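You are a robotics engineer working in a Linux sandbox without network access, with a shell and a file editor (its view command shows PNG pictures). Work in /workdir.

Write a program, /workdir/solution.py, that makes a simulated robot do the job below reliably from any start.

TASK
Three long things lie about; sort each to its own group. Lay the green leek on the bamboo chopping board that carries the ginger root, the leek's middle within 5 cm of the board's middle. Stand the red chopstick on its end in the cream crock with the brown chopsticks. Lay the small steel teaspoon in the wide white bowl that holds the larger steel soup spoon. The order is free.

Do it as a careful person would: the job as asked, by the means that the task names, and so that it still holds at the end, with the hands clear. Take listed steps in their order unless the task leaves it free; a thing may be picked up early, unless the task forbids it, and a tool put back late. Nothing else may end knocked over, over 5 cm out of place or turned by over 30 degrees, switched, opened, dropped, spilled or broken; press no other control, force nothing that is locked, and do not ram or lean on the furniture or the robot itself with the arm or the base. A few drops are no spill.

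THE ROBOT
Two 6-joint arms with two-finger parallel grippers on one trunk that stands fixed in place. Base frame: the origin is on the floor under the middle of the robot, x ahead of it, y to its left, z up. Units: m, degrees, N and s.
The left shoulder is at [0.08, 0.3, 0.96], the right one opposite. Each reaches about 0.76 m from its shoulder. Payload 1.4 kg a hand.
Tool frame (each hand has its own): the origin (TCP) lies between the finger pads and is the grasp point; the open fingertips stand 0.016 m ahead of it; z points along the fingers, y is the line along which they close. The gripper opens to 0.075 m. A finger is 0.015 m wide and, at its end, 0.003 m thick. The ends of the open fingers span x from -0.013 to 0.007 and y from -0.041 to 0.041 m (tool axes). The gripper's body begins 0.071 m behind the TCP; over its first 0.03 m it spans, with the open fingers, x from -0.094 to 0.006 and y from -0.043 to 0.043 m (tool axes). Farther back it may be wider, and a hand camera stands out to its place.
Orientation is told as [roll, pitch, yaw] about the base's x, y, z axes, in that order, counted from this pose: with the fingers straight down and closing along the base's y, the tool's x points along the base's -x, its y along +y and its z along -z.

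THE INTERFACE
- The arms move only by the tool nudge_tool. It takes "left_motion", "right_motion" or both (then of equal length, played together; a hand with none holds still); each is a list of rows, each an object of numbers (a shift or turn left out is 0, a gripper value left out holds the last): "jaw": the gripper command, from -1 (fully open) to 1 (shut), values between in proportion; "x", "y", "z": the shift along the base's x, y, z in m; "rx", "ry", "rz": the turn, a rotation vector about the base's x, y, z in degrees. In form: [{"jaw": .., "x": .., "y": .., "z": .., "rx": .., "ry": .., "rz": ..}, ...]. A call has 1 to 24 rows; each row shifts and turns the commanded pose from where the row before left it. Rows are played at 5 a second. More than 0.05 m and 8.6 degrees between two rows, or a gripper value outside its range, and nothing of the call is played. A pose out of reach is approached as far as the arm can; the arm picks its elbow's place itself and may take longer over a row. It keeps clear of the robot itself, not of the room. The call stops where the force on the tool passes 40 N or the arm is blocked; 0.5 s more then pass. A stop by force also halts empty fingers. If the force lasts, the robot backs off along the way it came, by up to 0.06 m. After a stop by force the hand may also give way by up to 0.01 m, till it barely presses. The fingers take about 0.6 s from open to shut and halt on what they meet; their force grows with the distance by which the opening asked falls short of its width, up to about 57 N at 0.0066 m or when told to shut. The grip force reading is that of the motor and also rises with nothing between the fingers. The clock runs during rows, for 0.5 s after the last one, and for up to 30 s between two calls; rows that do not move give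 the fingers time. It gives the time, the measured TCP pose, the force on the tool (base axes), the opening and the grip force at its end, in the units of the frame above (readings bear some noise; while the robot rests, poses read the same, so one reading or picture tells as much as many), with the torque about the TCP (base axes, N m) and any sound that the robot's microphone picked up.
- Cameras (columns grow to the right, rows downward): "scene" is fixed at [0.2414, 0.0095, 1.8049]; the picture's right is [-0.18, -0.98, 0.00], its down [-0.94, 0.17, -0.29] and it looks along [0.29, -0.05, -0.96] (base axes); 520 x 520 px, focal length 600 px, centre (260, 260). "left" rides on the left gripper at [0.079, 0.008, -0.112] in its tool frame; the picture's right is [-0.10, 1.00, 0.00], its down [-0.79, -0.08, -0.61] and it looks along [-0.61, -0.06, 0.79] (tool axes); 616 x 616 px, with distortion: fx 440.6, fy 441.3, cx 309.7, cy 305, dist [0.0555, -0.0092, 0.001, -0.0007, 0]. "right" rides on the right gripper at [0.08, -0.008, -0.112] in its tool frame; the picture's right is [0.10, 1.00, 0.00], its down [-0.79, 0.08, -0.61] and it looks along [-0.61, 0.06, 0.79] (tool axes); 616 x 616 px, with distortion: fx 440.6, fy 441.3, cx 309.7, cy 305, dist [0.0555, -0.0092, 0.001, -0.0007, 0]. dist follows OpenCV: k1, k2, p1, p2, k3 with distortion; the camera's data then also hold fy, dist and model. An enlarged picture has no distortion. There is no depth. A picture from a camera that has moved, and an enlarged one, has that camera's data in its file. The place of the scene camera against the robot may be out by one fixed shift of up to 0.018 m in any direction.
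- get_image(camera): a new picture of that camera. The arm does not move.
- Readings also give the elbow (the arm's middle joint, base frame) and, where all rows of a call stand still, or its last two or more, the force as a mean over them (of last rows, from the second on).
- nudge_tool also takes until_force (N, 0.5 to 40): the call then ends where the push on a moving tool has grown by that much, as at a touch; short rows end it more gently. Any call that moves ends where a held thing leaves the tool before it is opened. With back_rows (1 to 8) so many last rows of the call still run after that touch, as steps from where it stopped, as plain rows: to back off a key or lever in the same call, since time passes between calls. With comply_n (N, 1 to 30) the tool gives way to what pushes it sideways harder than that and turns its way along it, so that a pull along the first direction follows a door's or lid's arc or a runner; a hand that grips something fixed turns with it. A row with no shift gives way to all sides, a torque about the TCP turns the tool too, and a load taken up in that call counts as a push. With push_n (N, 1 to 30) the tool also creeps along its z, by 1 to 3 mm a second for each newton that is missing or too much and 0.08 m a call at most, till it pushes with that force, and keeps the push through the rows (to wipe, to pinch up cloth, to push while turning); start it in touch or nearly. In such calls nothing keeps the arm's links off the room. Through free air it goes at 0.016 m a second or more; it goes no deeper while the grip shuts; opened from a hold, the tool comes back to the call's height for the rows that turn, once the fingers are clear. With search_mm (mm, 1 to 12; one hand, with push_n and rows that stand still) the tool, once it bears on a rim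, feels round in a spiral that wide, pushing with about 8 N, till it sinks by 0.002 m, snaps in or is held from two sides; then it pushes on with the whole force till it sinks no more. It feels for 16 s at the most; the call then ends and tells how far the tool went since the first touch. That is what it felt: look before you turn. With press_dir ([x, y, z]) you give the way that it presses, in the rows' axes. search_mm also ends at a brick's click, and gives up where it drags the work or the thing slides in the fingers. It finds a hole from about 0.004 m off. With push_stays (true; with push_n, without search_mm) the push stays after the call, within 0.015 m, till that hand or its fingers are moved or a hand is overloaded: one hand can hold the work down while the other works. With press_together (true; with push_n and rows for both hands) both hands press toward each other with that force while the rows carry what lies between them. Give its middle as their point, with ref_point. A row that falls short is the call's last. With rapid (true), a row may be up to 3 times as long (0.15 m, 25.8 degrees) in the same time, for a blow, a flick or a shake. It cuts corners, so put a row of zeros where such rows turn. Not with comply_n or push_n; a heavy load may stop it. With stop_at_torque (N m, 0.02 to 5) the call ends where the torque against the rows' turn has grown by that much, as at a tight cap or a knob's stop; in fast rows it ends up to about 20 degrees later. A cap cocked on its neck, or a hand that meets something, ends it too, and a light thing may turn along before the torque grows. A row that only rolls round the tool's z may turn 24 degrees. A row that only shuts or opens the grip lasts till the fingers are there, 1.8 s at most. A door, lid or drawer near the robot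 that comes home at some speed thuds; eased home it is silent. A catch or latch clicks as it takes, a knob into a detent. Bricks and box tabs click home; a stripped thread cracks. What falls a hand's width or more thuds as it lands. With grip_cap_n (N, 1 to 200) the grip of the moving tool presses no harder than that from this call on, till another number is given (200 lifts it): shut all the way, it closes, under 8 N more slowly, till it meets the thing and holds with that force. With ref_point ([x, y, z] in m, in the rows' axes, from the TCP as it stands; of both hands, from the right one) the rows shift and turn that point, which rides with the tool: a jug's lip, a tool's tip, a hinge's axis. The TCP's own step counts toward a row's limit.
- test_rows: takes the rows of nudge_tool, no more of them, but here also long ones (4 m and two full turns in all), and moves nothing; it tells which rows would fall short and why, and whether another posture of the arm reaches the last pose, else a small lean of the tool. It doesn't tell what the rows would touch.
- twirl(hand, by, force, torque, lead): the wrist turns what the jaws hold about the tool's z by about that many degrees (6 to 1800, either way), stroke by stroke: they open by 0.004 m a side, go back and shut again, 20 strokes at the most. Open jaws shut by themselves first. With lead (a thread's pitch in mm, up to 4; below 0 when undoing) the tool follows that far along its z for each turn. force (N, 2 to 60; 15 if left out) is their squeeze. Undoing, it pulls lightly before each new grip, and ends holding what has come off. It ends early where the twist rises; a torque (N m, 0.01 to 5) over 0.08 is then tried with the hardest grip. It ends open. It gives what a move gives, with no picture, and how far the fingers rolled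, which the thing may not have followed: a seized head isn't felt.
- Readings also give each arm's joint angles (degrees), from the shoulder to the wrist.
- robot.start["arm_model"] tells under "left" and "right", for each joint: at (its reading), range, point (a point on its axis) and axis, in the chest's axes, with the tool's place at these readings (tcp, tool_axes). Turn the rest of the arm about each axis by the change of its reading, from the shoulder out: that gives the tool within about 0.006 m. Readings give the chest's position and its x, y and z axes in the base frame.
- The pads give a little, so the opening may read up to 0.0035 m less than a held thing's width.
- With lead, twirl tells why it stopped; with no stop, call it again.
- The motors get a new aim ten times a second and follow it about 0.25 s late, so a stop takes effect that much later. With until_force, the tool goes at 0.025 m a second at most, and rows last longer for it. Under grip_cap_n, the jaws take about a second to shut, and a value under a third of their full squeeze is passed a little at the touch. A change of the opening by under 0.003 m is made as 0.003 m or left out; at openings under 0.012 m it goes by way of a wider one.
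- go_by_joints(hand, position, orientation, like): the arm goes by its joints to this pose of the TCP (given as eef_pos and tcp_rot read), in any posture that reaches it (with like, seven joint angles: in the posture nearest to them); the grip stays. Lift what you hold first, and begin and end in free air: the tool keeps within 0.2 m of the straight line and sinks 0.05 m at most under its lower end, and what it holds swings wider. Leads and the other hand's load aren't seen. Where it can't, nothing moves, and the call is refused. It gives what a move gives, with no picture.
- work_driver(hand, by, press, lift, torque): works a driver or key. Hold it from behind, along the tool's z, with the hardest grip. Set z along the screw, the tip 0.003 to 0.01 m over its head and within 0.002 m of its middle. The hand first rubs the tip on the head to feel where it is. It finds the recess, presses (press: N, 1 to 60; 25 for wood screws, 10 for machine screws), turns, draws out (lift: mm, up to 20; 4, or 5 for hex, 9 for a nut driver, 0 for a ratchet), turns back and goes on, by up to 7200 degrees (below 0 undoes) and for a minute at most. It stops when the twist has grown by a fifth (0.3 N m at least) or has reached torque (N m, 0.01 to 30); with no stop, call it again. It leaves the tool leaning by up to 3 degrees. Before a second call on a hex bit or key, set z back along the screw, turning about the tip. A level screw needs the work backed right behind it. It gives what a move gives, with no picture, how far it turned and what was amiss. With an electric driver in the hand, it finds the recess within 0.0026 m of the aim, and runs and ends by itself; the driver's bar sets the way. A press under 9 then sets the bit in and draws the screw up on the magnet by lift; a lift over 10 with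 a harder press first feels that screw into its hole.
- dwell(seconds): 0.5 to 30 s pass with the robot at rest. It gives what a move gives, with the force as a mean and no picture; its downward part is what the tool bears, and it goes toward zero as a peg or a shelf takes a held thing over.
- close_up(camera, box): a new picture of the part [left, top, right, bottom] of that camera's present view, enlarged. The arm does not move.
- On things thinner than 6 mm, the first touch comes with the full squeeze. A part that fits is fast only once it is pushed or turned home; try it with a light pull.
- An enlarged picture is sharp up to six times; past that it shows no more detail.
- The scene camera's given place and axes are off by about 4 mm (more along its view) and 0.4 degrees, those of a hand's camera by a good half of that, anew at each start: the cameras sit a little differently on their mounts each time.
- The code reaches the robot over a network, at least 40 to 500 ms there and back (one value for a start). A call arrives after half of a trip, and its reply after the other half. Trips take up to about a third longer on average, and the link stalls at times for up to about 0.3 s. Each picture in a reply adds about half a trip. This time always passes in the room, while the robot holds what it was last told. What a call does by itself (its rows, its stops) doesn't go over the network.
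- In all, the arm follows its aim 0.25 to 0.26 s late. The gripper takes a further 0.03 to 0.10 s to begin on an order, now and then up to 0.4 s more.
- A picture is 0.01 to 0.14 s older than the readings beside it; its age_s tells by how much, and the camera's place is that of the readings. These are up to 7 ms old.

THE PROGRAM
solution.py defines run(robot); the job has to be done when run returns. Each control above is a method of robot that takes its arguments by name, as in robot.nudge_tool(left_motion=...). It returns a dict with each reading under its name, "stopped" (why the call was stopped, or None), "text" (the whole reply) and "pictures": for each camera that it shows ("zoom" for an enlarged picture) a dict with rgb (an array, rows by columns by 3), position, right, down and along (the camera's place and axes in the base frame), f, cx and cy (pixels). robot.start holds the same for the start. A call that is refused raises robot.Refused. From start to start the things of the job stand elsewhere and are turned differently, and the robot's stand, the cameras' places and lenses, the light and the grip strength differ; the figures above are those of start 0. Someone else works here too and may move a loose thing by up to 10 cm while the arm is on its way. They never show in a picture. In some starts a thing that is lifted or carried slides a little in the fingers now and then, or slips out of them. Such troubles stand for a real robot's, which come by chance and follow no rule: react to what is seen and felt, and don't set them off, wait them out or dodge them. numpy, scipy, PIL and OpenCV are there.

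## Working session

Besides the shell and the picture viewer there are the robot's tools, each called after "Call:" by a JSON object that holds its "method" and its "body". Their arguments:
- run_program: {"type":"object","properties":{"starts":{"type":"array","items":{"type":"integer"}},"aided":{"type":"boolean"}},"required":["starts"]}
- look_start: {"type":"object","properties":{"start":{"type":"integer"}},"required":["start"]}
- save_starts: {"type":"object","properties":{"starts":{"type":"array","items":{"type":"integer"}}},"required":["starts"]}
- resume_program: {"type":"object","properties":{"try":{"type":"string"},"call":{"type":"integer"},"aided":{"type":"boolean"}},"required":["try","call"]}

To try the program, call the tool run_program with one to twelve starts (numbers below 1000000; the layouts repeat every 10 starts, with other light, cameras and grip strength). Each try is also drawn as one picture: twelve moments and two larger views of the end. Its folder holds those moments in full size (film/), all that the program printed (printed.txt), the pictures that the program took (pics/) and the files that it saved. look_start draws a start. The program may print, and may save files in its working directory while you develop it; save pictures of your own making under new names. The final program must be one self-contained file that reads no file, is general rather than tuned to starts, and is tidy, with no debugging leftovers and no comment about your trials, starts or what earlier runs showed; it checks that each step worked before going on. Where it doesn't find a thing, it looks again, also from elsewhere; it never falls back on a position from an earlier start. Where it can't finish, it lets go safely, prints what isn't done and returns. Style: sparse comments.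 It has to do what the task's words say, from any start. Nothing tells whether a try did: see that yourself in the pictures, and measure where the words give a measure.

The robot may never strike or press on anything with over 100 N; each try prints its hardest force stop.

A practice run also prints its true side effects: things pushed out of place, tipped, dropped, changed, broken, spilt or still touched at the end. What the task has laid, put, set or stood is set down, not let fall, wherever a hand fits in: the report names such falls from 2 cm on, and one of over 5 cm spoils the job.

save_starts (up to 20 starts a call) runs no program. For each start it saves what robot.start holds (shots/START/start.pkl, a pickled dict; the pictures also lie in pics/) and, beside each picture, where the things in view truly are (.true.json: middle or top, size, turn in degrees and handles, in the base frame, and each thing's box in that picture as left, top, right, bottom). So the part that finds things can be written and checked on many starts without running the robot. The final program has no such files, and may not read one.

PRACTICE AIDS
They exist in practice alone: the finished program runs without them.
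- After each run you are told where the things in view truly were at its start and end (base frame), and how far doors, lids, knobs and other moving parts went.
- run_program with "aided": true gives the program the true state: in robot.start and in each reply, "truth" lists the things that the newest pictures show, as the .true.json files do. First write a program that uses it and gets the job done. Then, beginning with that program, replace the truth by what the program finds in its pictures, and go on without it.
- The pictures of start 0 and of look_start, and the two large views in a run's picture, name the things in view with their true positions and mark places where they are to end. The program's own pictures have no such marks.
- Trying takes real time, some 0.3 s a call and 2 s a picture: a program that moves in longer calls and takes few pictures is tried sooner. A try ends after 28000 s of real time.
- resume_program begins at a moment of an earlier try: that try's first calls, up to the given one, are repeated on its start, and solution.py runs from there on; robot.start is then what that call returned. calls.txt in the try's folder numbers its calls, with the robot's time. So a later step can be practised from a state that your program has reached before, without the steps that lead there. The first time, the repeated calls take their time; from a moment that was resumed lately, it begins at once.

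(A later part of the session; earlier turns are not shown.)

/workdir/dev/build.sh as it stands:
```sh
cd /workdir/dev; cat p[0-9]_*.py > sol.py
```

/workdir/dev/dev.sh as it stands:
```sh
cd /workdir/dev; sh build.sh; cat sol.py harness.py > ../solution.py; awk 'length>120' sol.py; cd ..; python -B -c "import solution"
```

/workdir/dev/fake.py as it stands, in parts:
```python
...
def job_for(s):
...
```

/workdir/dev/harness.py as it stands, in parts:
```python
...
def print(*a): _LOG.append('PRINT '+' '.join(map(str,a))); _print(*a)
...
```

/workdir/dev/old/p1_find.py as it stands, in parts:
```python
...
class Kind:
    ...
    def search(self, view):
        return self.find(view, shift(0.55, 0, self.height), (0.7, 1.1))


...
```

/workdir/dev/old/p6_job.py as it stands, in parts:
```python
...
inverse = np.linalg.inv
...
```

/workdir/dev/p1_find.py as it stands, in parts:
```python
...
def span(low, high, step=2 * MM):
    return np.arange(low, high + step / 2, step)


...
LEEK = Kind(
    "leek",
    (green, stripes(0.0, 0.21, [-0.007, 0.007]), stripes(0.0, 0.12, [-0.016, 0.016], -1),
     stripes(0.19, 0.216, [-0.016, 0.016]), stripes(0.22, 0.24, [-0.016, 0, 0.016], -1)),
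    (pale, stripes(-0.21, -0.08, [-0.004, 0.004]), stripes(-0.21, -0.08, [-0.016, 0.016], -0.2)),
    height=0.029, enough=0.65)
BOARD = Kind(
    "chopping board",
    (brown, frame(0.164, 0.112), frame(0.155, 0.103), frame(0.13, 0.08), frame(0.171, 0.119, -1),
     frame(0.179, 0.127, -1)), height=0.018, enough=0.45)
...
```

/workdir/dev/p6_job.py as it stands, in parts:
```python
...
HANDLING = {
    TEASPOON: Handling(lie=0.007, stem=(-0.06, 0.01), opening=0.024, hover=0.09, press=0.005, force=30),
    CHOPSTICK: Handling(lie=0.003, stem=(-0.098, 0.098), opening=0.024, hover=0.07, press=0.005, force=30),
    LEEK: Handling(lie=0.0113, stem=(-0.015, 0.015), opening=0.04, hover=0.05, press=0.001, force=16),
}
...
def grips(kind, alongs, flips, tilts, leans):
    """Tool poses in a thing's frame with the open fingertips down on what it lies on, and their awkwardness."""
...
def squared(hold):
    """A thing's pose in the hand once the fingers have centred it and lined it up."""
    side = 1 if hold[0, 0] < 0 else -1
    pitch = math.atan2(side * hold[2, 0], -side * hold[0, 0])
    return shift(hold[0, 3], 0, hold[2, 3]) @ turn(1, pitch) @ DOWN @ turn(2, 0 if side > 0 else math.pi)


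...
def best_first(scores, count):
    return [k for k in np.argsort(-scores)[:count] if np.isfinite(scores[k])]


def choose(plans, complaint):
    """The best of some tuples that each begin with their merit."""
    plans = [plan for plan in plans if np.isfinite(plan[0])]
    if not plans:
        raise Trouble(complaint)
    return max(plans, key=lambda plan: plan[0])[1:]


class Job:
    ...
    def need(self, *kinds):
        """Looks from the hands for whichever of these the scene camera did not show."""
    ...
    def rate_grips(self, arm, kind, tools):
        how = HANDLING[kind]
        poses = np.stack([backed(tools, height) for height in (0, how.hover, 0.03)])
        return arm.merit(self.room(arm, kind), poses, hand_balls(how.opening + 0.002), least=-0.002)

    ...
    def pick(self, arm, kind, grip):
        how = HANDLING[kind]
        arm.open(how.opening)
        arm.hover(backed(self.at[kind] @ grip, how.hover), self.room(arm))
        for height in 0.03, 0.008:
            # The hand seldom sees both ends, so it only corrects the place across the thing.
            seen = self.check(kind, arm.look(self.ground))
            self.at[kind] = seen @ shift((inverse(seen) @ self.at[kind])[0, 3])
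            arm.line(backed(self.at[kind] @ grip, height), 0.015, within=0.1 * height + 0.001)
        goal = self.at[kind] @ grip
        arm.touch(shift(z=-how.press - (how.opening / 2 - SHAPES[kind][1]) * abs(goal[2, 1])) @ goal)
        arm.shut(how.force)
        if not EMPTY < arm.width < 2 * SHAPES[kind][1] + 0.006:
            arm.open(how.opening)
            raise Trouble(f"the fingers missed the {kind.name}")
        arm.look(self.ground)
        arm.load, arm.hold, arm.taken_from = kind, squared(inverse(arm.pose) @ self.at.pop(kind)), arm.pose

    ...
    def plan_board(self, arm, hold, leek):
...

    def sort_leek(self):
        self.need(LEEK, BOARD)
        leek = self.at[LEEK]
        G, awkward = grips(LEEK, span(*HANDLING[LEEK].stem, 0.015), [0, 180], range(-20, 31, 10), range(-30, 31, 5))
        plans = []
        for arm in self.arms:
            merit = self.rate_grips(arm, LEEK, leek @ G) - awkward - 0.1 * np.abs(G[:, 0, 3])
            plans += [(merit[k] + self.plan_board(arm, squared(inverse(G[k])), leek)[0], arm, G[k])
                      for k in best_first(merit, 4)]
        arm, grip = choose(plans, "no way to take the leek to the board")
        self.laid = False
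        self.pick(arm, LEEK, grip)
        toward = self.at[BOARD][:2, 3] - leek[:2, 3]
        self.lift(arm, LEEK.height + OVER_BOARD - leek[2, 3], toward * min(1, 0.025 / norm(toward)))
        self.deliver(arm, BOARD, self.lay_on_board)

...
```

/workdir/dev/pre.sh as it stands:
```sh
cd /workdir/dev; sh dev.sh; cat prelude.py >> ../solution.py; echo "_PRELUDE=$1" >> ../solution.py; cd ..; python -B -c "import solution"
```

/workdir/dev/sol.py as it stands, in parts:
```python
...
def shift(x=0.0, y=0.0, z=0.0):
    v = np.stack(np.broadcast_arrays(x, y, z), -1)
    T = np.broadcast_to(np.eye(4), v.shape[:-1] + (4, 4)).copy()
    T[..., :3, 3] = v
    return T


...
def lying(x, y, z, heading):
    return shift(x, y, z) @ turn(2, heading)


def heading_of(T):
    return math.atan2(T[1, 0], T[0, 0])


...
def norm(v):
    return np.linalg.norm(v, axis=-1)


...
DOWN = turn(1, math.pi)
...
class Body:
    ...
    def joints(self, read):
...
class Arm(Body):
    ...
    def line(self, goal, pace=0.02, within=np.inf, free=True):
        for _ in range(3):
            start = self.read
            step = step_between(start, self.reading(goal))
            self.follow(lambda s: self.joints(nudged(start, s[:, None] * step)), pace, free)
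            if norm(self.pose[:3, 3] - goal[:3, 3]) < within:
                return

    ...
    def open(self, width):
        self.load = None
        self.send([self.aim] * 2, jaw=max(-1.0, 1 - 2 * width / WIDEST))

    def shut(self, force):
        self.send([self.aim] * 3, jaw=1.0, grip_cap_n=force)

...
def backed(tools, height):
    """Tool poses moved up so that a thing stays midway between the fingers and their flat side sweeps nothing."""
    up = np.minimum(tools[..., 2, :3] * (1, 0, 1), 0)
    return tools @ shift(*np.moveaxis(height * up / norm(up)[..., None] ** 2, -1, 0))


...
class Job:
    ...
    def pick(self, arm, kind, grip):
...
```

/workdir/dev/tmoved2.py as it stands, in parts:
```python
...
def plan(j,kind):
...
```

```bash
cd /workdir/dev && python - <<'EOF'
def sub(f,a,b,n=1):
    s=open(f).read(); assert s.count(a)>=1,(f,a); open(f,'w').write(s.replace(a,b) if n==0 else s.replace(a,b,n))
sub('p6_job.py','''    def sort_leek(self):
        self.need(LEEK, BOARD)
        leek = self.at[LEEK]
        G, awkward = grips(LEEK, span(*HANDLING[LEEK].stem, 0.015), [0, 180], range(-20, 31, 10), range(-30, 31, 5))
        plans = []
        for arm in self.arms:
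            merit = self.rate_grips(arm, LEEK, leek @ G) - awkward - 0.1 * np.abs(G[:, 0, 3])
            plans += [(merit[k] + self.plan_board(arm, squared(inverse(G[k])), leek)[0], arm, G[k])
                      for k in best_first(merit, 4)]
        arm, grip = choose(plans, "no way to take the leek to the board")
''','''    def plan_leek(self, alongs):
        leek = self.at[LEEK]
        G, awkward = grips(LEEK, alongs, [0, 180], range(-20, 31, 10), range(-35, 36, 5))
        plans = []
        for arm in self.arms:
            merit = self.rate_grips(arm, LEEK, leek @ G) - awkward - 0.1 * np.abs(G[:, 0, 3]) - G[:, 0, 3] ** 2
            plans += [(merit[k] + self.plan_board(arm, squared(inverse(G[k])), leek)[0], arm, G[k])
                      for k in best_first(merit, 4)]
        return [plan for plan in plans if np.isfinite(plan[0])]

    def sort_leek(self):
        self.need(LEEK, BOARD)
        leek = self.at[LEEK]
        plans = self.plan_leek([-0.015, 0, 0.015]) or self.plan_leek(span(*HANDLING[LEEK].stem, 0.015))
        arm, grip = choose(plans, "no way to take the leek to the board")
''')
sub('p6_job.py','stem=(-0.015, 0.015), opening=0.04','stem=(-0.18, 0.18), opening=0.04')
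sub('p6_job.py','''        arm.shut(how.force)
''','''        arm.shut(max(how.force, 350 * abs(grip[0, 3])))
''')
EOF
sh build.sh;  timeout 280 python tkin.py "[(n,s,k) for n in ('Lb',) for s in range(10) for k in range(2)]" | cut -c1-220
```

```text
Lb 0 0 (133 -79) h-89 x0.64  gap10  leekL al114 gap16 h-100 t17 l32
Lb 0 1 (132 -24) h-89 x0.63  gap13  leekR al168 gap15 h-85 t-9 l25
Lb 1 0 (136 -52) h-89 x0.59  gap20  leekL al133 gap11 h-92 t9 l20
Lb 1 1 (137 -71) h-89 x0.59  gap19  leekL al118 gap12 h-92 t9 l20
Lb 2 0 (134 -44) h-90 x0.64  gap20  leekL al144 gap11 h-100 t17 l32
Lb 2 1 (138 -54) h-90 x0.65  gap16  leekL al140 gap14 h-106 t26 l34
Lb 3 0 (134 -59) h-89 x0.65  gap5  leekL al129 gap12 h-99 t17 l32
Lb 3 1 (131 -87) h-89 x0.64  gap-1  leekL al102 gap15 h-94 t9 l30
Lb 4 0 (128 -50) h-91 x0.54  gap17  leekR al151 gap21 h-91 t-10 l0
Lb 4 1 (134 -68) h-91 x0.55  gap20  leekL al130 gap19 h-98 t19 l21
Lb 5 0 (133 -30) h-89 x0.59  gap20  leekL al160 gap15 h-96 t19 l21
Lb 5 1 (138 -47) h-89 x0.59  gap5  leekL al145 gap14 h-96 t19 l21
Lb 6 0 (128 -100) h-90 x0.58  gap5  leekL al100 gap23 h-97 t19 l21
Lb 6 1 (136 -100) h-90 x0.59  gap18  leekL al87 gap13 h-94 t9 l25
Lb 7 0 (129 -79) h-89 x0.58  gap8  leekL al115 gap19 h-98 t18 l26
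Lb 7 1 (137 -23) h-89 x0.59  gap20  leekR al170 gap12 h98 t19 l-21
Lb 8 0 (130 -97) h-89 x0.57  gap4  leekL al88 gap11 h-91 t10 l15
Lb 8 1 (127 -74) h-89 x0.57  gap-3  leekL al118 gap18 h-92 t9 l20
Lb 9 0 (126 -97) h-90 x0.64  gap0  leekL al98 gap17 h-101 t16 l37
Lb 9 1 (134 -25) h-90 x0.65  gap23  leekR al168 gap17 h-85 t-9 l30
20 cases
```

```bash
cd /workdir/dev && cat >> prelude.py <<'EOF'
def _behind(j,rng):
    arm,g=choose(j.plan_leek([0]),''); x=j.at[BOARD][0,3]+0.1145+0.0125-j.at[LEEK][0,3]
    j.pick(arm,LEEK,g); P=arm.pose; y=rng.uniform(-0.04,0.0)
    try:
        arm.line(shift(x*0.5,y,0.001)@P,0.008,free=False); arm.line(shift(x+0.004,y,-0.006)@P,0.006,free=False); arm.open(0.045)
    except Trouble as e: _print('prelude',e)
    arm.way_back=backed(arm.pose,0.06)
    old=j.undone; j.undone=lambda: {w:t for w,t in old().items() if 'leek' in w}
EOF
sh pre.sh _behind
```

```text
(no output)
```

Call:
{"method": "run_program", "body": {"starts": [40,47], "aided": true}}

```text
start 40: the program ran to its end; ended at 205 s after 95 calls; force stops 0; side effects: none; picture: runs/015_start40/film.png
truly, at the start (base frame, m): leek middle [0.611, 0.136, 0.829], turned -90.0 degrees; bamboo chopping board middle [0.504, 0.195, 0.809], turned -90.0 degrees; bamboo chopstick middle [0.545, -0.01, 0.803], turned 0.0 degrees; teaspoon middle [0.475, -0.069, 0.807], turned -155.0 degrees; noodle bowl middle [0.47, -0.22, 0.842], turned -90.0 degrees; ginger root middle [0.42, 0.32, 0.829], turned -90.0 degrees; soup spoon middle [0.446, -0.223, 0.889], turned -91.0 degrees; small rice bowl middle [0.677, 0.251, 0.828], turned -110.0 degrees; piece of raw pork middle [0.681, 0.252, 0.824]; top drawer middle [0.568, -0.272, 0.678], slid to 0.0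 (shut 0.0, open 0.475); lettuce leaf middle [0.58, 0.533, 0.714], turned 138.0 degrees; tomato middle [0.656, -0.363, 0.826]; lettuce leaf middle [0.591, 0.542, 0.684], turned -43.0 degrees; kitchen scale tare button middle [0.678, -0.286, 0.819], slid to -0.0 (shut 0.0, open 0.002); lettuce leaf middle [0.614, 0.567, 0.714], turned -43.0 degrees; tomato middle [0.652, -0.462, 0.826]
truly, at the end (base frame, m): leek middle [0.501, 0.192, 0.829], turned -91.0 degrees; bamboo chopping board middle [0.504, 0.195, 0.809], turned -90.0 degrees; bamboo chopstick middle [0.545, -0.01, 0.803], turned 1.0 degrees; teaspoon middle [0.475, -0.069, 0.807], turned -155.0 degrees; noodle bowl middle [0.47, -0.22, 0.842], turned -90.0 degrees; ginger root middle [0.42, 0.32, 0.829], turned -90.0 degrees; soup spoon middle [0.446, -0.223, 0.889], turned -91.0 degrees; garlic bulb middle [0.635, -0.535, 0.826], turned -70.0 degrees
truly, parts that move: top drawer slides from 0 (shut) to 475 (open) mm: 0 at the start, 0 to 0 on the way, 0 at the end; kitchen scale tare button slides from 0 (shut) to 2 (open) mm: -0 at the start, -0 to -0 on the way, -0 at the end; salt jar lid turns from 0 (shut) to 85 (open) degrees: -0 at the start, -0 to -0 on the way, -0 at the end
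the leek is not where it was

start 47: the program ran to its end; ended at 160 s after 83 calls; force stops 0; side effects: none; picture: runs/015_start47/film.png
truly, at the start (base frame, m): leek middle [0.561, 0.086, 0.829], turned -90.0 degrees; bamboo chopping board middle [0.454, 0.145, 0.809], turned -90.0 degrees; bamboo chopstick middle [0.495, -0.06, 0.803], turned 0.0 degrees; crock top [0.67, -0.09, 0.81], turned -90.0 degrees; teaspoon middle [0.401, -0.146, 0.807], turned 180.0 degrees; noodle bowl middle [0.42, -0.27, 0.842], turned -90.0 degrees; ginger root middle [0.37, 0.27, 0.829], turned -90.0 degrees; soup spoon middle [0.396, -0.273, 0.889], turned -91.0 degrees; small rice bowl middle [0.627, 0.201, 0.828], turned -110.0 degrees; piece of raw pork middle [0.631, 0.202, 0.824]; lettuce leaf middle [0.53, 0.483, 0.714], turned 138.0 degrees; top drawer middle [0.518, -0.322, 0.678], slid to 0.0 (shut 0.0, open 0.475); lettuce leaf middle [0.541, 0.492, 0.684], turned -43.0 degrees; lettuce leaf middle [0.564, 0.517, 0.714], turned -43.0 degrees; lettuce leaf middle [0.604, 0.48, 0.698], turned 47.0 degrees; yellow draining basket middle [0.565, 0.517, 0.689], turned -43.0 degrees
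truly, at the end (base frame, m): leek middle [0.455, 0.145, 0.829], turned -91.0 degrees; bamboo chopping board middle [0.453, 0.145, 0.809], turned -90.0 degrees; bamboo chopstick middle [0.495, -0.06, 0.803], turned 0.0 degrees; crock top [0.67, -0.09, 0.81], turned -90.0 degrees; teaspoon middle [0.401, -0.146, 0.807], turned 180.0 degrees; noodle bowl middle [0.42, -0.27, 0.842], turned -90.0 degrees; soup spoon middle [0.396, -0.273, 0.889], turned -91.0 degrees; ginger root middle [0.37, 0.27, 0.829], turned -90.0 degrees; garlic bulb middle [0.585, -0.585, 0.826], turned -70.0 degrees; tomato middle [0.602, -0.512, 0.826]; lettuce leaf middle [0.53, 0.483, 0.714], turned 138.0 degrees; lettuce leaf middle [0.525, 0.553, 0.698], turned 47.0 degrees; tomato middle [0.606, -0.413, 0.826]
truly, parts that move: top drawer slides from 0 (shut) to 475 (open) mm: 0 at the start, 0 to 0 on the way, 0 at the end; kitchen scale tare button slides from 0 (shut) to 2 (open) mm: -0 at the start, -0 to -0 on the way, -0 at the end
```

```bash
cd /workdir; for r in 015_start40 015_start47; do echo == $r; sed -n '/PRELUDE OVER/,$p' runs/$r/log.txt | grep -v "fit \(white\|crock\|red\|ginger\|soup\|teasp\)" | cut -c1-170; done
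```

```text
== 015_start40
PRELUDE OVER
survey 
  #41 pic scene TRUE leek [634, 133, 824] y-84.0 t20
    fit leek 0.97 (635.3 145.6 829.0) h-85.6 p0.0 r0
    fit chopping board 1.00 (507.9 208.3 818.0) h89.6 p0.0 r0
    fit small bowl of meat 0.58 (690.5 265.9 857.0) h0.0 p0.0 r0
    fit leek near 0.97 d(0.4 2.0 0.0) h1.8 p0.0 r0
    in_bowl False
sort_leek 
need leek chopping board
pick left leek
  #51 t124 l n3 d(0 0 0) jaw-0.07 -> (227.7 530.8 998.7) F[1, 2, 2] w40.0 g0 
  #52 t129 l n22 d(388 -347 -108) -> (613.7 185.3 897.1) F[-7, 0, -1] w40.0 g0  miss(6.4 -0.6 10.8)
  #53 pic left TRUE rice bowl [681, 251, 828] y-109.0 t0
    look left fixes6 (622.4 196.4 899.0) h94 t-7 l-17
    fit leek near 0.18 FAIL d(0.8 4.5 0.0) h-1.6 p0.0 r0
PRINT the leek is not where it was
survey 
  #54 t133 l n5 d(-9 1 -6) -> (604.3 185.2 880.9) F[5, 1, 0] w40.0 g0  miss(-2.4 0.5 -5.9)
  #55 t138 l n22 d(-386 340 114) -> (221.4 525.0 999.5) F[2, 1, 1] w40.0 g0  miss(-4.1 -3.9 1.4)
  #56 pic scene 
    fit leek 0.97 (635.3 145.6 829.0) h-85.6 p0.0 r0
    fit chopping board 1.00 (507.9 208.3 818.0) h89.6 p0.0 r0
    fit small bowl of meat 0.58 (690.5 265.9 857.0) h0.0 p0.0 r0
    fit leek near 0.97 d(0.5 1.9 0.0) h1.8 p0.0 r0
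    in_bowl False
sort_leek 
need leek chopping board
pick left leek
  #66 t157 l n3 d(0 0 0) jaw-0.07 -> (220.7 524.7 999.3) F[1, 1, 0] w40.0 g0 
  #67 t163 l n23 d(391 -343 -115) -> (609.4 181.6 890.1) F[-7, 1, -1] w40.0 g0  miss(2.8 -3.0 3.6)
  #68 pic left 
    look left fixes7 (618.1 192.6 891.8) h94 t-6 l-16
    fit leek near 0.98 d(-0.0 -1.2 0.0) h0.7 p0.0 r0
  #69 t167 l n6 d(-1 5 -28) -> (608.1 184.4 865.3) F[-2, 0, 1] w40.0 g0  miss(-2.1 2.2 -1.8)
  #70 pic left 
    look left fixes8 (616.5 193.2 866.7) h94 t-6 l-15
    fit leek near 0.99 d(0.0 0.0 0.0) h0.9 p0.0 r0
  #71 t171 l n6 d(7 -4 -21) -> (615.3 182.7 844.5) F[4, 1, 0] w40.0 g0  miss(-0.6 0.3 -0.2)
  #72 t173 l n6 d(3 -1 -11) -> (620.6 180.0 840.7) F[0, 0, 2] w40.0 g0  miss(2.5 -1.9 7.4)
  #73 t176 l n4 d(0 0 0) jaw1.00 -> (620.7 180.6 836.9) F[-6, 1, 2] w21.6 g13 
  #74 pic left TRUE leek [635, 133, 823] y-85.0 t10; chopstick [545, -10, 803] y0.0 t1; rice bowl [683, 252, 828] y-107.0 t0
    look left fixes9 (630.1 190.8 838.8) h96 t-6 l-16
    hold (-44.2 0.0 -18.6) h180.0 p10.0 r0
lift left 
  #75 t181 l n9 d(-35 -2 48) -> (580.1 182.5 860.1) F[10, 0, -1] w21.3 g11 
  #76 t182 l n5 d(0 -3 12) -> (576.1 181.8 866.9) F[3, -1, -2] w21.3 g11  miss(-5.3 1.3 -4.2)
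lay_on_board left
  #77 t185 l n9 d(-78 64 -3) -> (504.3 243.8 871.8) F[4, 1, -1] w21.3 g11  miss(2.7 1.7 0.7)
  #78 pic scene TRUE leek [509, 194, 849] y-91.0 t29; chopstick [545, -10, 803] y1.0 t0
    load (510.8 210.1 859.5) h-90.3 p0.7 r1
    fit chopping board near 0.90 d(-0.5 -0.2 0.0) h0.4 p0.0 r0
set_down left
  #79 t188 l n6 d(-1 -1 -29) -> (504.9 241.0 858.6) F[0, -1, 1] w21.3 g11 
  #80 t190 l n5 d(-5 2 -5) -> (500.6 241.3 851.9) F[-4, 0, -1] w21.3 g11 
  #81 t191 l n5 d(5 -1 13) -> (501.3 240.0 851.9) F[3, 1, -2] w21.3 g11  miss(-0.4 -2.3 -1.6)
  #82 t194 l n7 d(-2 3 -25) -> (501.6 241.8 845.2) F[-2, 0, 3] w21.3 g10  miss(0.0 -0.4 5.6)
  #83 t195 l n3 d(0 0 0) jaw0.01 -> (502.1 242.1 841.8) F[1, 0, 1] w37.2 g0 
    released at (508.8 208.1 829.7) h-90.1 p-0.2 r0
survey 
  #84 t197 l n7 d(3 9 67) -> (504.3 250.7 895.5) F[0, -1, -1] w37.2 g0  miss(2.4 0.1 4.6)
  #85 t202 l n18 d(-285 274 99) -> (222.7 529.1 1000.7) F[3, 2, 2] w37.2 g0  miss(-1.7 0.5 2.6)
  #86 pic scene TRUE leek [501, 192, 829] y-91.0 t0
    fit leek 0.99 (504.2 205.2 829.0) h-90.9 p0.0 r0
    fit chopping board 1.00 (508.3 208.0 818.0) h89.7 p0.0 r0
    fit small bowl of meat 0.59 (693.2 266.9 857.0) h0.0 p0.0 r0
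    fit leek near 0.99 d(0.0 0.0 0.0) h-0.0 p0.0 r0
    in_bowl False
== 015_start47
PRELUDE OVER
survey 
  #43 pic scene TRUE leek [583, 56, 824] y-85.0 t11; ing board [453, 145, 809] y-90.0 t0
    fit leek 0.97 (590.3 49.5 829.0) h-85.6 p0.0 r0
    fit chopping board 0.99 (462.9 141.0 818.0) h89.9 p0.0 r0
    fit small bowl of meat 0.66 (644.9 197.9 857.0) h0.0 p0.0 r0
    fit leek near 0.97 d(0.1 0.4 0.0) h1.2 p0.0 r0
    in_bowl False
sort_leek 
need leek chopping board
pick left leek
  #53 t115 l n3 d(0 0 0) jaw-0.07 -> (213.7 549.5 1000.4) F[1, 1, 1] w38.8 g0 
  #54 t119 l n16 d(255 -140 -16) -> (464.5 408.4 987.2) F[-5, -1, -2] w38.8 g0 
  #55 t123 l n16 d(101 -308 -108) -> (568.6 100.6 883.5) F[-6, 2, -1] w38.8 g0  miss(-2.0 -0.1 -1.7)
  #56 pic left TRUE rice bowl [631, 201, 828] y-108.0 t0
    look left fixes6 (579.7 100.1 883.2) h95 t-7 l-4
    fit leek near 0.98 d(-0.0 -3.0 0.0) h0.0 p0.0 r0
  #57 t127 l n6 d(3 -2 -6) -> (567.1 99.2 864.2) F[13, -2, 0] w38.8 g0  miss(-1.4 0.7 -1.0)
  #58 pic left 
    look left fixes7 (577.8 98.9 862.3) h95 t-7 l-5
    fit leek near 0.98 d(0.0 -0.0 0.0) h0.0 p0.0 r0
  #59 t130 l n6 d(2 -3 -28) -> (571.1 95.6 848.8) F[-2, 1, 1] w38.8 g0 
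  #60 t132 l n5 d(1 4 -4) -> (572.3 97.8 845.7) F[-4, 0, 0] w38.8 g0 
  #61 t134 l n5 d(-2 -4 -1) -> (571.0 95.8 843.3) F[-1, 1, 1] w38.8 g0  miss(0.1 -0.3 -1.1)
  #62 t136 l n6 d(2 -1 -8) -> (572.1 95.2 837.1) F[-4, 1, 1] w38.8 g0  miss(0.3 -0.1 2.4)
  #63 t138 l n4 d(0 0 0) jaw1.00 -> (573.7 95.1 836.7) F[3, -1, 1] w21.1 g15 
  #64 pic left TRUE leek [583, 56, 824] y-85.0 t10
    look left fixes8 (584.5 94.0 835.5) h95 t-7 l-5
    hold (-43.2 0.0 -16.2) h180.0 p10.5 r0
lift left 
  #65 t142 l n8 d(-16 21 47) -> (552.0 115.3 863.8) F[6, -2, -2] w21.1 g14  miss(-1.7 0.6 -6.6)
lay_on_board left
  #66 t145 l n10 d(-98 72 -0) -> (454.9 190.9 868.6) F[5, -2, -2] w21.1 g15  miss(1.9 4.5 1.5)
  #67 pic scene TRUE leek [458, 149, 857] y-91.0 t15
    load (464.9 145.7 859.8) h-90.0 p1.2 r0
    fit chopping board near 0.91 d(-0.5 -1.3 0.0) h-0.3 p0.0 r0
set_down left
  #68 t147 l n6 d(-4 -5 -30) -> (453.6 186.7 846.9) F[0, 0, 0] w21.1 g15 
  #69 t149 l n5 d(1 1 12) -> (452.5 186.9 848.1) F[3, -1, -2] w21.1 g15  miss(-0.6 0.5 -1.1)
  #70 t151 l n7 d(-2 -1 -23) -> (453.4 185.3 839.0) F[1, 0, 2] w21.1 g15  miss(0.3 -1.1 3.7)
  #71 t152 l n3 d(0 0 0) jaw0.01 -> (454.0 182.9 838.7) F[1, 1, 0] w37.2 g0 
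    released at (463.7 137.4 831.4) h-90.2 p-1.0 r0
survey 
  #72 t154 l n7 d(2 14 60) -> (452.1 193.2 888.8) F[1, 0, -2] w37.2 g0  miss(-0.9 -2.5 1.8)
  #73 t159 l n18 d(-244 353 108) -> (210.8 547.8 1001.0) F[2, 0, -2] w37.2 g0  miss(-0.4 1.3 3.1)
  #74 pic scene TRUE leek [455, 145, 829] y-91.0 t0
    fit leek 0.99 (464.0 141.0 829.0) h-90.1 p0.0 r0
    fit chopping board 1.00 (464.0 141.0 818.0) h90.0 p0.0 r0
    fit small bowl of meat 0.68 (644.4 197.7 857.0) h0.0 p0.0 r0
    fit leek near 1.00 d(-0.0 0.0 0.0) h-0.0 p0.0 r0
    in_bowl False
```

```bash
cd /workdir/dev && cat >> prelude.py <<'EOF'
def _behind2(j,rng):
    arm,g=choose(j.plan_leek([0]),''); x=j.at[BOARD][0,3]+0.1145+0.0125-j.at[LEEK][0,3]
    P=j.at[LEEK]; G=lying(j.at[BOARD][0,3]+0.129,P[1,3]-0.02,P[2,3],heading_of(j.at[BOARD])+(math.pi if math.cos(heading_of(P)-heading_of(j.at[BOARD]))<0 else 0)-0.015)
    j.pick(arm,LEEK,g)
    try:
        arm.line(shift(z=0.002)@G@inverse(arm.hold),0.008,free=False); arm.line(shift(x=0.002,z=-0.008)@G@inverse(arm.hold),0.006,free=False); arm.open(0.045)
    except Trouble as e: _print('prelude',e)
    arm.way_back=backed(arm.pose,0.06)
    old=j.undone; j.undone=lambda: {w:t for w,t in old().items() if 'leek' in w}
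    pl=j.plan_leek; n=[0]
    def plan(al):
        n[0]+=1
        return pl([a for a in al if abs(a)>0.1] or [9]) if n[0]<3 else pl(al)
    j.plan_leek=plan
EOF
sh pre.sh _behind2
```

```text
(no output)
```

Call:
{"method": "run_program", "body": {"starts": [40,47], "aided": true}}

```text
start 40: the program ran to its end; ended at 178 s after 85 calls; force stops 0; side effects: none; picture: runs/016_start40/film.png
truly, at the start (base frame, m): leek middle [0.611, 0.136, 0.829], turned -90.0 degrees; bamboo chopping board middle [0.504, 0.195, 0.809], turned -90.0 degrees; bamboo chopstick middle [0.545, -0.01, 0.803], turned 0.0 degrees; teaspoon middle [0.475, -0.069, 0.807], turned -155.0 degrees; noodle bowl middle [0.47, -0.22, 0.842], turned -90.0 degrees; ginger root middle [0.42, 0.32, 0.829], turned -90.0 degrees; soup spoon middle [0.446, -0.223, 0.889], turned -91.0 degrees; small rice bowl middle [0.677, 0.251, 0.828], turned -110.0 degrees; piece of raw pork middle [0.681, 0.252, 0.824]; top drawer middle [0.568, -0.272, 0.678], slid to 0.0 (shut 0.0, open 0.475); lettuce leaf middle [0.58, 0.533, 0.714], turned 138.0 degrees; tomato middle [0.656, -0.363, 0.826]; lettuce leaf middle [0.591, 0.542, 0.684], turned -43.0 degrees; kitchen scale tare button middle [0.678, -0.286, 0.819], slid to -0.0 (shut 0.0, open 0.002); lettuce leaf middle [0.614, 0.567, 0.714], turned -43.0 degrees; tomato middle [0.652, -0.462, 0.826]
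truly, at the end (base frame, m): leek middle [0.508, 0.192, 0.829], turned -91.0 degrees; bamboo chopping board middle [0.503, 0.196, 0.809], turned -90.0 degrees; bamboo chopstick middle [0.545, -0.01, 0.803], turned 0.0 degrees; teaspoon middle [0.475, -0.069, 0.807], turned -155.0 degrees; noodle bowl middle [0.47, -0.22, 0.842], turned -90.0 degrees; ginger root middle [0.42, 0.321, 0.829], turned -90.0 degrees; soup spoon middle [0.446, -0.223, 0.889], turned -91.0 degrees; garlic bulb middle [0.635, -0.535, 0.826], turned -70.0 degrees
truly, parts that move: top drawer slides from 0 (shut) to 475 (open) mm: 0 at the start, 0 to 0 on the way, 0 at the end; kitchen scale tare button slides from 0 (shut) to 2 (open) mm: -0 at the start, -0 to -0 on the way, -0 at the end; oil jug lid turns from 0 (shut) to 85 (open) degrees: -0 at the start, -0 to -0 on the way, -0 at the end; salt jar lid turns from 0 (shut) to 85 (open) degrees: -0 at the start, -0 to -0 on the way, -0 at the end

start 47: the program ran to its end; ended at 160 s after 85 calls; force stops 0; side effects: none; picture: runs/016_start47/film.png
truly, at the start (base frame, m): leek middle [0.561, 0.086, 0.829], turned -90.0 degrees; bamboo chopping board middle [0.454, 0.145, 0.809], turned -90.0 degrees; bamboo chopstick middle [0.495, -0.06, 0.803], turned 0.0 degrees; crock top [0.67, -0.09, 0.81], turned -90.0 degrees; teaspoon middle [0.401, -0.146, 0.807], turned 180.0 degrees; noodle bowl middle [0.42, -0.27, 0.842], turned -90.0 degrees; ginger root middle [0.37, 0.27, 0.829], turned -90.0 degrees; soup spoon middle [0.396, -0.273, 0.889], turned -91.0 degrees; small rice bowl middle [0.627, 0.201, 0.828], turned -110.0 degrees; piece of raw pork middle [0.631, 0.202, 0.824]; lettuce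 leaf middle [0.53, 0.483, 0.714], turned 138.0 degrees; top drawer middle [0.518, -0.322, 0.678], slid to 0.0 (shut 0.0, open 0.475); lettuce leaf middle [0.541, 0.492, 0.684], turned -43.0 degrees; lettuce leaf middle [0.564, 0.517, 0.714], turned -43.0 degrees; lettuce leaf middle [0.604, 0.48, 0.698], turned 47.0 degrees; yellow draining basket middle [0.565, 0.517, 0.689], turned -43.0 degrees
truly, at the end (base frame, m): leek middle [0.451, 0.147, 0.829], turned -80.0 degrees; bamboo chopping board middle [0.453, 0.145, 0.809], turned -90.0 degrees; bamboo chopstick middle [0.495, -0.06, 0.803], turned 0.0 degrees; crock top [0.67, -0.09, 0.81], turned -90.0 degrees; teaspoon middle [0.401, -0.146, 0.807], turned 180.0 degrees; noodle bowl middle [0.42, -0.27, 0.842], turned -90.0 degrees; soup spoon middle [0.396, -0.273, 0.889], turned -91.0 degrees; ginger root middle [0.37, 0.27, 0.829], turned -90.0 degrees; garlic bulb middle [0.585, -0.585, 0.826], turned -70.0 degrees; tomato middle [0.602, -0.512, 0.826]; lettuce leaf middle [0.53, 0.483, 0.714], turned 138.0 degrees; lettuce leaf middle [0.525, 0.553, 0.698], turned 47.0 degrees; tomato middle [0.606, -0.413, 0.826]
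truly, parts that move: top drawer slides from 0 (shut) to 475 (open) mm: 0 at the start, 0 to 0 on the way, 0 at the end; kitchen scale tare button slides from 0 (shut) to 2 (open) mm: -0 at the start, -0 to -0 on the way, -0 at the end
```

```bash
cd /workdir; for r in 016_start40 016_start47; do echo == $r; sed -n '/PRELUDE OVER/,$p' runs/$r/log.txt | grep -v "fit \(white\|crock\|red\|ginger\|soup\|teasp\|small\|chop\)" | cut -c1-150; done
```

```text
== 016_start40
PRELUDE OVER
survey 
  #40 pic scene TRUE leek [582, 130, 829] y-91.0 t0; ing board [503, 195, 809] y-90.0 t0
    fit leek 0.99 (586.2 142.8 829.0) h-91.4 p0.0 r0
    fit leek near 0.99 d(0.0 0.0 0.0) h-0.0 p0.0 r0
    in_bowl False
sort_leek 
need leek chopping board
pick left leek
  #50 t119 l n3 d(0 0 0) jaw-0.07 -> (231.6 536.2 1002.7) F[1, -1, 0] w40.0 g0 
  #51 t123 l n16 d(277 -161 -11) -> (504.8 378.3 995.9) F[-4, -1, -2] w40.0 g0 
  #52 t127 l n16 d(73 -360 -66) -> (580.5 19.0 932.2) F[-6, 2, 0] w40.0 g0  miss(20.2 -9.5 45.7)
  #53 pic left 
    look left fixes6 (587.6 27.0 934.5) h85 t-12 l-21
    fit leek near 0.95 d(0.0 0.0 0.0) h0.3 p0.0 r0
  #54 t131 l n9 d(-24 8 -75) -> (559.7 25.7 859.0) F[1, 0, 1] w40.0 g0 
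  #55 t133 l n5 d(9 -3 21) -> (567.0 22.5 874.0) F[-5, 2, -2] w40.0 g0 
  #56 t135 l n5 d(-7 3 -14) -> (560.4 24.8 859.4) F[3, -1, 2] w40.0 g0  miss(-5.2 2.0 -9.7)
  #57 pic left 
    look left fixes7 (567.7 33.0 859.9) h87 t-9 l-14
    fit leek near 0.97 d(-0.0 -0.0 0.0) h-0.1 p0.0 r0
  #58 t138 l n6 d(16 -10 -5) -> (574.5 17.1 858.6) F[-5, 2, -1] w40.0 g0 
  #59 t140 l n5 d(-8 4 -17) -> (570.0 19.0 844.8) F[1, 0, 1] w40.0 g0 
  #60 t142 l n5 d(-7 6 3) -> (563.1 24.0 845.1) F[-5, 2, 0] w40.0 g0  miss(-8.2 5.9 -2.6)
  #61 t144 l n7 d(15 -10 -9) -> (576.0 16.1 833.3) F[0, 0, 0] w40.0 g0  miss(2.6 -0.8 -2.9)
  #62 t146 l n4 d(0 0 0) jaw1.00 -> (575.4 16.1 832.2) F[2, 0, 0] w22.7 g34 
  #63 pic left TRUE leek [584, 130, 829] y-92.0 t0
    look left fixes8 (583.0 24.5 832.8) h86 t-10 l-16
    hold (117.1 0.0 17.3) h180.0 p10.1 r0
lift left 
  #64 t150 l n8 d(-17 22 26) -> (554.5 35.0 842.0) F[4, -2, -2] w22.7 g35 
  #65 t152 l n6 d(-6 0 15) -> (547.2 37.4 855.2) F[8, -3, -2] w22.7 g35 
  #66 t154 l n5 d(10 -0 5) -> (555.6 36.9 861.0) F[4, -2, -2] w22.7 g35  miss(-0.2 0.8 -0.6)
lay_on_board left
  #67 t157 l n7 d(-58 45 -1) -> (502.0 80.9 864.5) F[4, -2, -3] w22.7 g34  miss(0.9 0.3 0.8)
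  #68 pic scene TRUE leek [507, 193, 859] y-91.0 t15; ing board [503, 196, 809] y-90.0 t0; nger root [420, 321, 829] y-90.0 t0
    load (508.9 208.3 861.2) h-90.0 p0.5 r0
set_down left
  #69 t159 l n6 d(3 -2 -18) -> (505.9 80.0 856.8) F[2, -1, -1] w22.7 g34 
  #70 t161 l n5 d(-8 -2 -9) -> (498.8 79.6 849.8) F[0, 1, 0] w22.7 g35 
  #71 t163 l n5 d(4 4 -4) -> (499.5 81.8 843.6) F[-6, 1, -1] w22.7 g34  miss(-1.6 1.2 -2.4)
  #72 t165 l n6 d(4 -5 -11) -> (505.0 77.6 836.4) F[-1, 0, 1] w22.7 g35  miss(4.0 -3.0 4.4)
  #73 t166 l n3 d(0 0 0) jaw-0.03 -> (507.1 77.1 837.3) F[1, 0, 0] w38.6 g0 
    released at (514.8 204.4 831.4) h-90.3 p-0.6 r1
survey 
  #74 t168 l n7 d(-3 13 51) -> (501.9 89.8 875.1) F[-1, 1, -2] w38.6 g0  miss(0.7 0.4 -8.6)
  #75 t174 l n23 d(-281 439 120) -> (225.0 531.1 1003.8) F[3, 2, 2] w38.6 g0  miss(0.1 1.0 5.6)
  #76 pic scene TRUE leek [508, 192, 829] y-91.0 t0
    fit leek 0.99 (511.2 205.2 829.0) h-90.9 p0.0 r0
    fit leek near 0.99 d(0.0 0.0 0.0) h-0.0 p0.0 r0
    in_bowl False
== 016_start47
PRELUDE OVER
survey 
  #43 pic scene TRUE leek [580, 74, 823] y-88.0 t36; ing board [453, 145, 809] y-90.0 t0
    fit leek 0.98 (590.0 67.5 829.0) h-88.0 p0.0 r0
    fit leek near 0.98 d(0.0 0.0 0.0) h0.6 p0.0 r0
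    in_bowl False
sort_leek 
need leek chopping board
pick right leek
  #53 t112 r n3 d(0 0 0) jaw-0.07 -> (219.1 -547.9 997.5) F[1, -3, 2] w40.0 g0 
  #54 t116 r n17 d(262 161 -28) -> (475.7 -387.6 972.2) F[-6, 2, -2] w40.0 g0 
  #55 t120 r n17 d(84 346 -87) -> (563.0 -42.9 888.7) F[-6, -2, 0] w40.0 g0  miss(-4.4 -0.8 0.3)
  #56 pic right TRUE rice bowl [634, 200, 828] y-104.0 t0
    look right fixes3 (575.4 -49.4 883.6) h-84 t-12 l20
    fit leek near 0.96 d(0.0 0.0 0.0) h-0.0 p0.0 r-0
  #57 t124 r n6 d(5 -3 -25) -> (569.0 -42.8 865.8) F[0, 1, 2] w40.0 g0  miss(0.2 -1.7 0.3)
  #58 pic right 
    look right fixes4 (580.8 -47.4 860.3) h-84 t-12 l21
    fit leek near 0.96 d(-0.1 -0.9 0.0) h0.6 p0.0 r0
  #59 t127 r n6 d(7 9 -21) -> (575.6 -37.1 841.7) F[-6, -2, 1] w40.0 g0 
  #60 t129 r n5 d(6 -3 13) -> (579.4 -38.1 844.7) F[-1, 1, -1] w40.0 g0 
  #61 t130 r n5 d(-3 1 -2) -> (577.8 -36.9 843.2) F[5, 1, 0] w40.0 g0  miss(0.2 0.5 -0.8)
  #62 t132 r n6 d(3 0 -21) -> (580.1 -36.2 833.6) F[-5, -2, 1] w40.0 g0  miss(-0.4 -0.9 1.4)
  #63 t134 r n4 d(0 0 0) jaw1.00 -> (580.4 -36.3 832.7) F[-3, -1, 2] w21.1 g34 
  #64 pic right 
    look right fixes5 (592.9 -42.3 826.6) h-84 t-12 l21
    hold (-106.2 0.0 -27.8) h0.0 p-9.7 r0
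lift right 
  #65 t138 r n8 d(-19 10 47) -> (558.8 -31.0 857.8) F[6, 2, -2] w21.1 g34 
  #66 t140 r n6 d(2 4 9) -> (558.7 -28.4 863.5) F[2, 0, -3] w21.1 g35  miss(-3.4 -2.1 -5.5)
lay_on_board right
  #67 t142 r n9 d(-89 68 -9) -> (475.2 38.6 868.6) F[-6, -4, -2] w21.1 g35  miss(2.1 -2.0 -3.9)
  #68 pic scene TRUE leek [461, 144, 851] y-81.0 t56
    load (466.9 139.1 854.8) h-80.4 p-0.3 r0
set_down right
  #69 t144 r n5 d(-1 2 -15) -> (475.4 41.3 857.0) F[2, 1, 0] w21.1 g34 
  #70 t146 r n5 d(-0 1 9) -> (473.8 41.6 855.5) F[4, 1, -1] w21.1 g34  miss(0.7 1.0 0.8)
  #71 t148 r n7 d(0 -5 -26) -> (474.9 42.5 847.0) F[-1, -2, 0] w21.1 g35  miss(1.8 2.0 6.1)
  #72 t150 r n3 d(0 0 0) jaw0.01 -> (475.1 42.7 847.0) F[-6, -4, 0] w37.2 g1 
    released at (466.1 143.3 834.5) h-80.1 p0.6 r0
survey 
  #73 t151 r n7 d(2 -9 65) -> (473.1 35.5 897.0) F[-1, 0, -2] w37.2 g0  miss(-1.5 3.4 4.8)
  #74 t155 r n16 d(-2 -379 71) -> (477.4 -340.5 975.8) F[5, -1, 1] w37.2 g0 
  #75 t159 r n16 d(-255 -212 30) -> (219.8 -553.0 1009.0) F[4, -2, 2] w37.2 g0  miss(3.5 -4.4 10.1)
  #76 pic scene TRUE leek [451, 147, 829] y-80.0 t0
    fit leek 0.99 (458.8 143.4 829.0) h-79.9 p0.0 r0
    fit leek near 0.99 d(0.0 0.0 0.0) h0.0 p0.0 r0
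    in_bowl False
```

```bash
cd /workdir; ls runs/016_start40; grep -n "^ *\(51\|52\|54\|55\)\b" runs/016_start40/calls.txt | cut -c1-300; cd dev; python - <<'EOF'
from fake import *
j=job_for(0); a=j.arms[0]
def P(x,y,z,h,t,l):
    T=shift(x/1e3,y/1e3,z/1e3); T[:3,:3]=Rotation.from_euler('ZYX',[h,-t,l],degrees=True).as_matrix(); return T@DOWN
for p in ((580.5,19,932,85,-12,-21),(560,28.5,886.5,86,-10,-15),(560.4,24.8,859.4,87,-9,-14),(575,16,833,86,-10,-16)):
    print(np.degrees(a.joints(P(*p))).round(1))
EOF
grep -h "miss(" ../runs/01[0-4]_start*/log.txt | python -c "
import sys,re,numpy as np
R=[(np.linalg.norm([float(x) for x in re.search(r'miss\((.*?)\)',l).group(1).split()]),l.strip()[:150]) for l in sys.stdin]
R.sort(reverse=True); print(len(R),np.percentile([r[0] for r in R],[50,90,99]))
for r in R[:12]: print(r[1])"
```

```text
calls.txt
film
film.png
log.txt
pics
printed.txt
solution.py
views.pkl
51:51 122.8 s nudge_tool
52:52 126.8 s nudge_tool
54:54 131.2 s nudge_tool
55:55 132.9 s nudge_tool
[ -23.2   52.    47.3   57.     4.1 -111.3]
[ -23.1   52.2   54.8   55.4    4.2 -111.1]
[ -23.8   54.9   55.6   53.2    3.2 -112.4]
[ -23.9   59.2   54.2   48.1    3.6 -111.9]
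1682 [ 2.32163735  5.954746   14.18088711]
#298 t685 r n9 d(20 50 116) -> (334.6 -134.5 926.8) F[1, -1, -3] w24.0 g0  miss(19.5 19.3 19.5)
#380 t882 r n12 d(8 2 181) -> (632.2 -107.2 1176.4) F[0, 0, -2] w21.6 g0  miss(11.4 2.3 23.8)
#62 t157 l n8 d(38 -16 -8) -> (621.4 132.6 836.5) F[-9, 2, 5] w22.1 g15  miss(-23.5 8.0 -7.9)
#273 t630 r n9 d(12 42 111) -> (326.8 -139.7 925.0) F[1, -2, -2] w24.0 g0  miss(12.1 13.9 17.5)
#299 t690 r n18 d(-88 -416 45) -> (248.5 -548.3 978.5) F[-2, 3, -2] w24.0 g0  miss(10.0 -9.3 -20.5)
#64 t155 l n11 d(50 -48 -9) -> (557.2 46.7 826.4) F[-6, 3, 0] w21.8 g16  miss(-17.0 11.3 -13.7)
#63 t159 l n9 d(2 -5 -5) -> (622.7 131.7 836.5) F[-13, 3, 5] w22.4 g16  miss(-22.2 7.1 -0.9)
#384 t895 r n15 d(-263 -101 -21) -> (241.3 -535.2 977.3) F[-1, 5, -2] w21.6 g0  miss(2.9 4.2 -22.0)
#274 t635 r n18 d(-83 -409 50) -> (246.0 -546.0 979.8) F[-2, 4, -2] w24.0 g0  miss(7.6 -7.1 -19.0)
#65 t157 l n8 d(2 -1 -6) -> (559.7 44.1 821.1) F[-7, 3, 0] w21.8 g15  miss(-14.4 8.7 -11.9)
#334 t772 r n8 d(14 -2 99) -> (462.0 -236.8 973.7) F[-1, 1, -1] w22.1 g0  miss(13.3 0.6 14.3)
#327 t757 r n16 d(78 -69 4) -> (459.5 -230.6 945.2) F[-2, 0, -1] w5.9 g52  miss(11.1 3.7 -14.4)
```

```bash
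cd /workdir; sed -n '/^pick/,/PRELUDE OVER/p' runs/016_start40/log.txt | head -30 | cut -c1-170
```

```text
pick left leek
  #25 t63 l n3 d(0 0 0) jaw-0.07 -> (228.8 529.1 999.1) F[2, 2, 1] w40.0 g0 
  #26 t66 l n14 d(246 -112 -34) -> (473.2 415.5 968.3) F[-6, -2, -2] w40.0 g0 
  #27 t70 l n14 d(125 -284 -78) -> (597.4 132.4 893.0) F[-8, 2, -1] w40.0 g0  miss(0.5 -2.0 3.5)
  #28 pic left 
    look left fixes3 (605.7 142.1 894.8) h90 t-0 l-16
    fit leek near 1.00 d(0.0 0.0 0.0) h1.4 p0.0 r0
  #29 t74 l n6 d(-1 11 -18) -> (595.0 140.2 866.0) F[3, -2, 0] w40.0 g0  miss(-1.7 1.7 -2.0)
  #30 pic left 
    look left fixes4 (602.9 147.4 867.1) h91 t0 l-15
    fit leek near 1.00 d(0.0 0.0 0.0) h0.7 p0.0 r0
  #31 t78 l n6 d(7 2 -29) -> (602.5 142.0 845.7) F[-7, 2, 0] w40.0 g0  miss(-0.9 0.7 -0.8)
  #32 t80 l n6 d(3 -2 -10) -> (606.3 140.6 838.1) F[-3, 0, 0] w40.0 g0  miss(0.8 -0.9 2.8)
  #33 t83 l n4 d(0 0 0) jaw1.00 -> (605.8 141.4 836.1) F[1, -1, 2] w22.1 g10 
  #34 pic left TRUE leek [614, 136, 829] y-90.0 t0
    look left fixes5 (614.2 149.6 837.1) h93 t-0 l-15
    hold (-0.6 0.0 -8.0) h180.0 p-0.1 r0
  #35 t88 l n13 d(-46 -11 -6) -> (575.2 133.3 837.9) F[-2, 1, 3] w21.6 g15  miss(-51.8 14.3 -2.5)
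  #36 t90 l n8 d(2 0 -9) -> (575.7 133.1 837.6) F[1, -1, 5] w21.6 g14  miss(-53.1 13.9 7.3)
  #37 t92 l n3 d(0 0 0) jaw-0.20 -> (574.4 133.0 834.6) F[-2, 2, 3] w44.5 g0 
  #38 t94 l n7 d(-4 2 80) -> (557.7 135.5 887.7) F[10, -2, -1] w44.5 g0  miss(-13.5 2.0 -6.2)
  #39 t99 l n23 d(-327 404 108) -> (232.0 536.0 1002.8) F[3, 2, 2] w44.5 g0  miss(6.3 7.2 4.6)
PRELUDE OVER
pick left leek
  #50 t119 l n3 d(0 0 0) jaw-0.07 -> (231.6 536.2 1002.7) F[1, -1, 0] w40.0 g0 
  #51 t123 l n16 d(277 -161 -11) -> (504.8 378.3 995.9) F[-4, -1, -2] w40.0 g0 
  #52 t127 l n16 d(73 -360 -66) -> (580.5 19.0 932.2) F[-6, 2, 0] w40.0 g0  miss(20.2 -9.5 45.7)
  #53 pic left 
    look left fixes6 (587.6 27.0 934.5) h85 t-12 l-21
    fit leek near 0.95 d(0.0 0.0 0.0) h0.3 p0.0 r0
```

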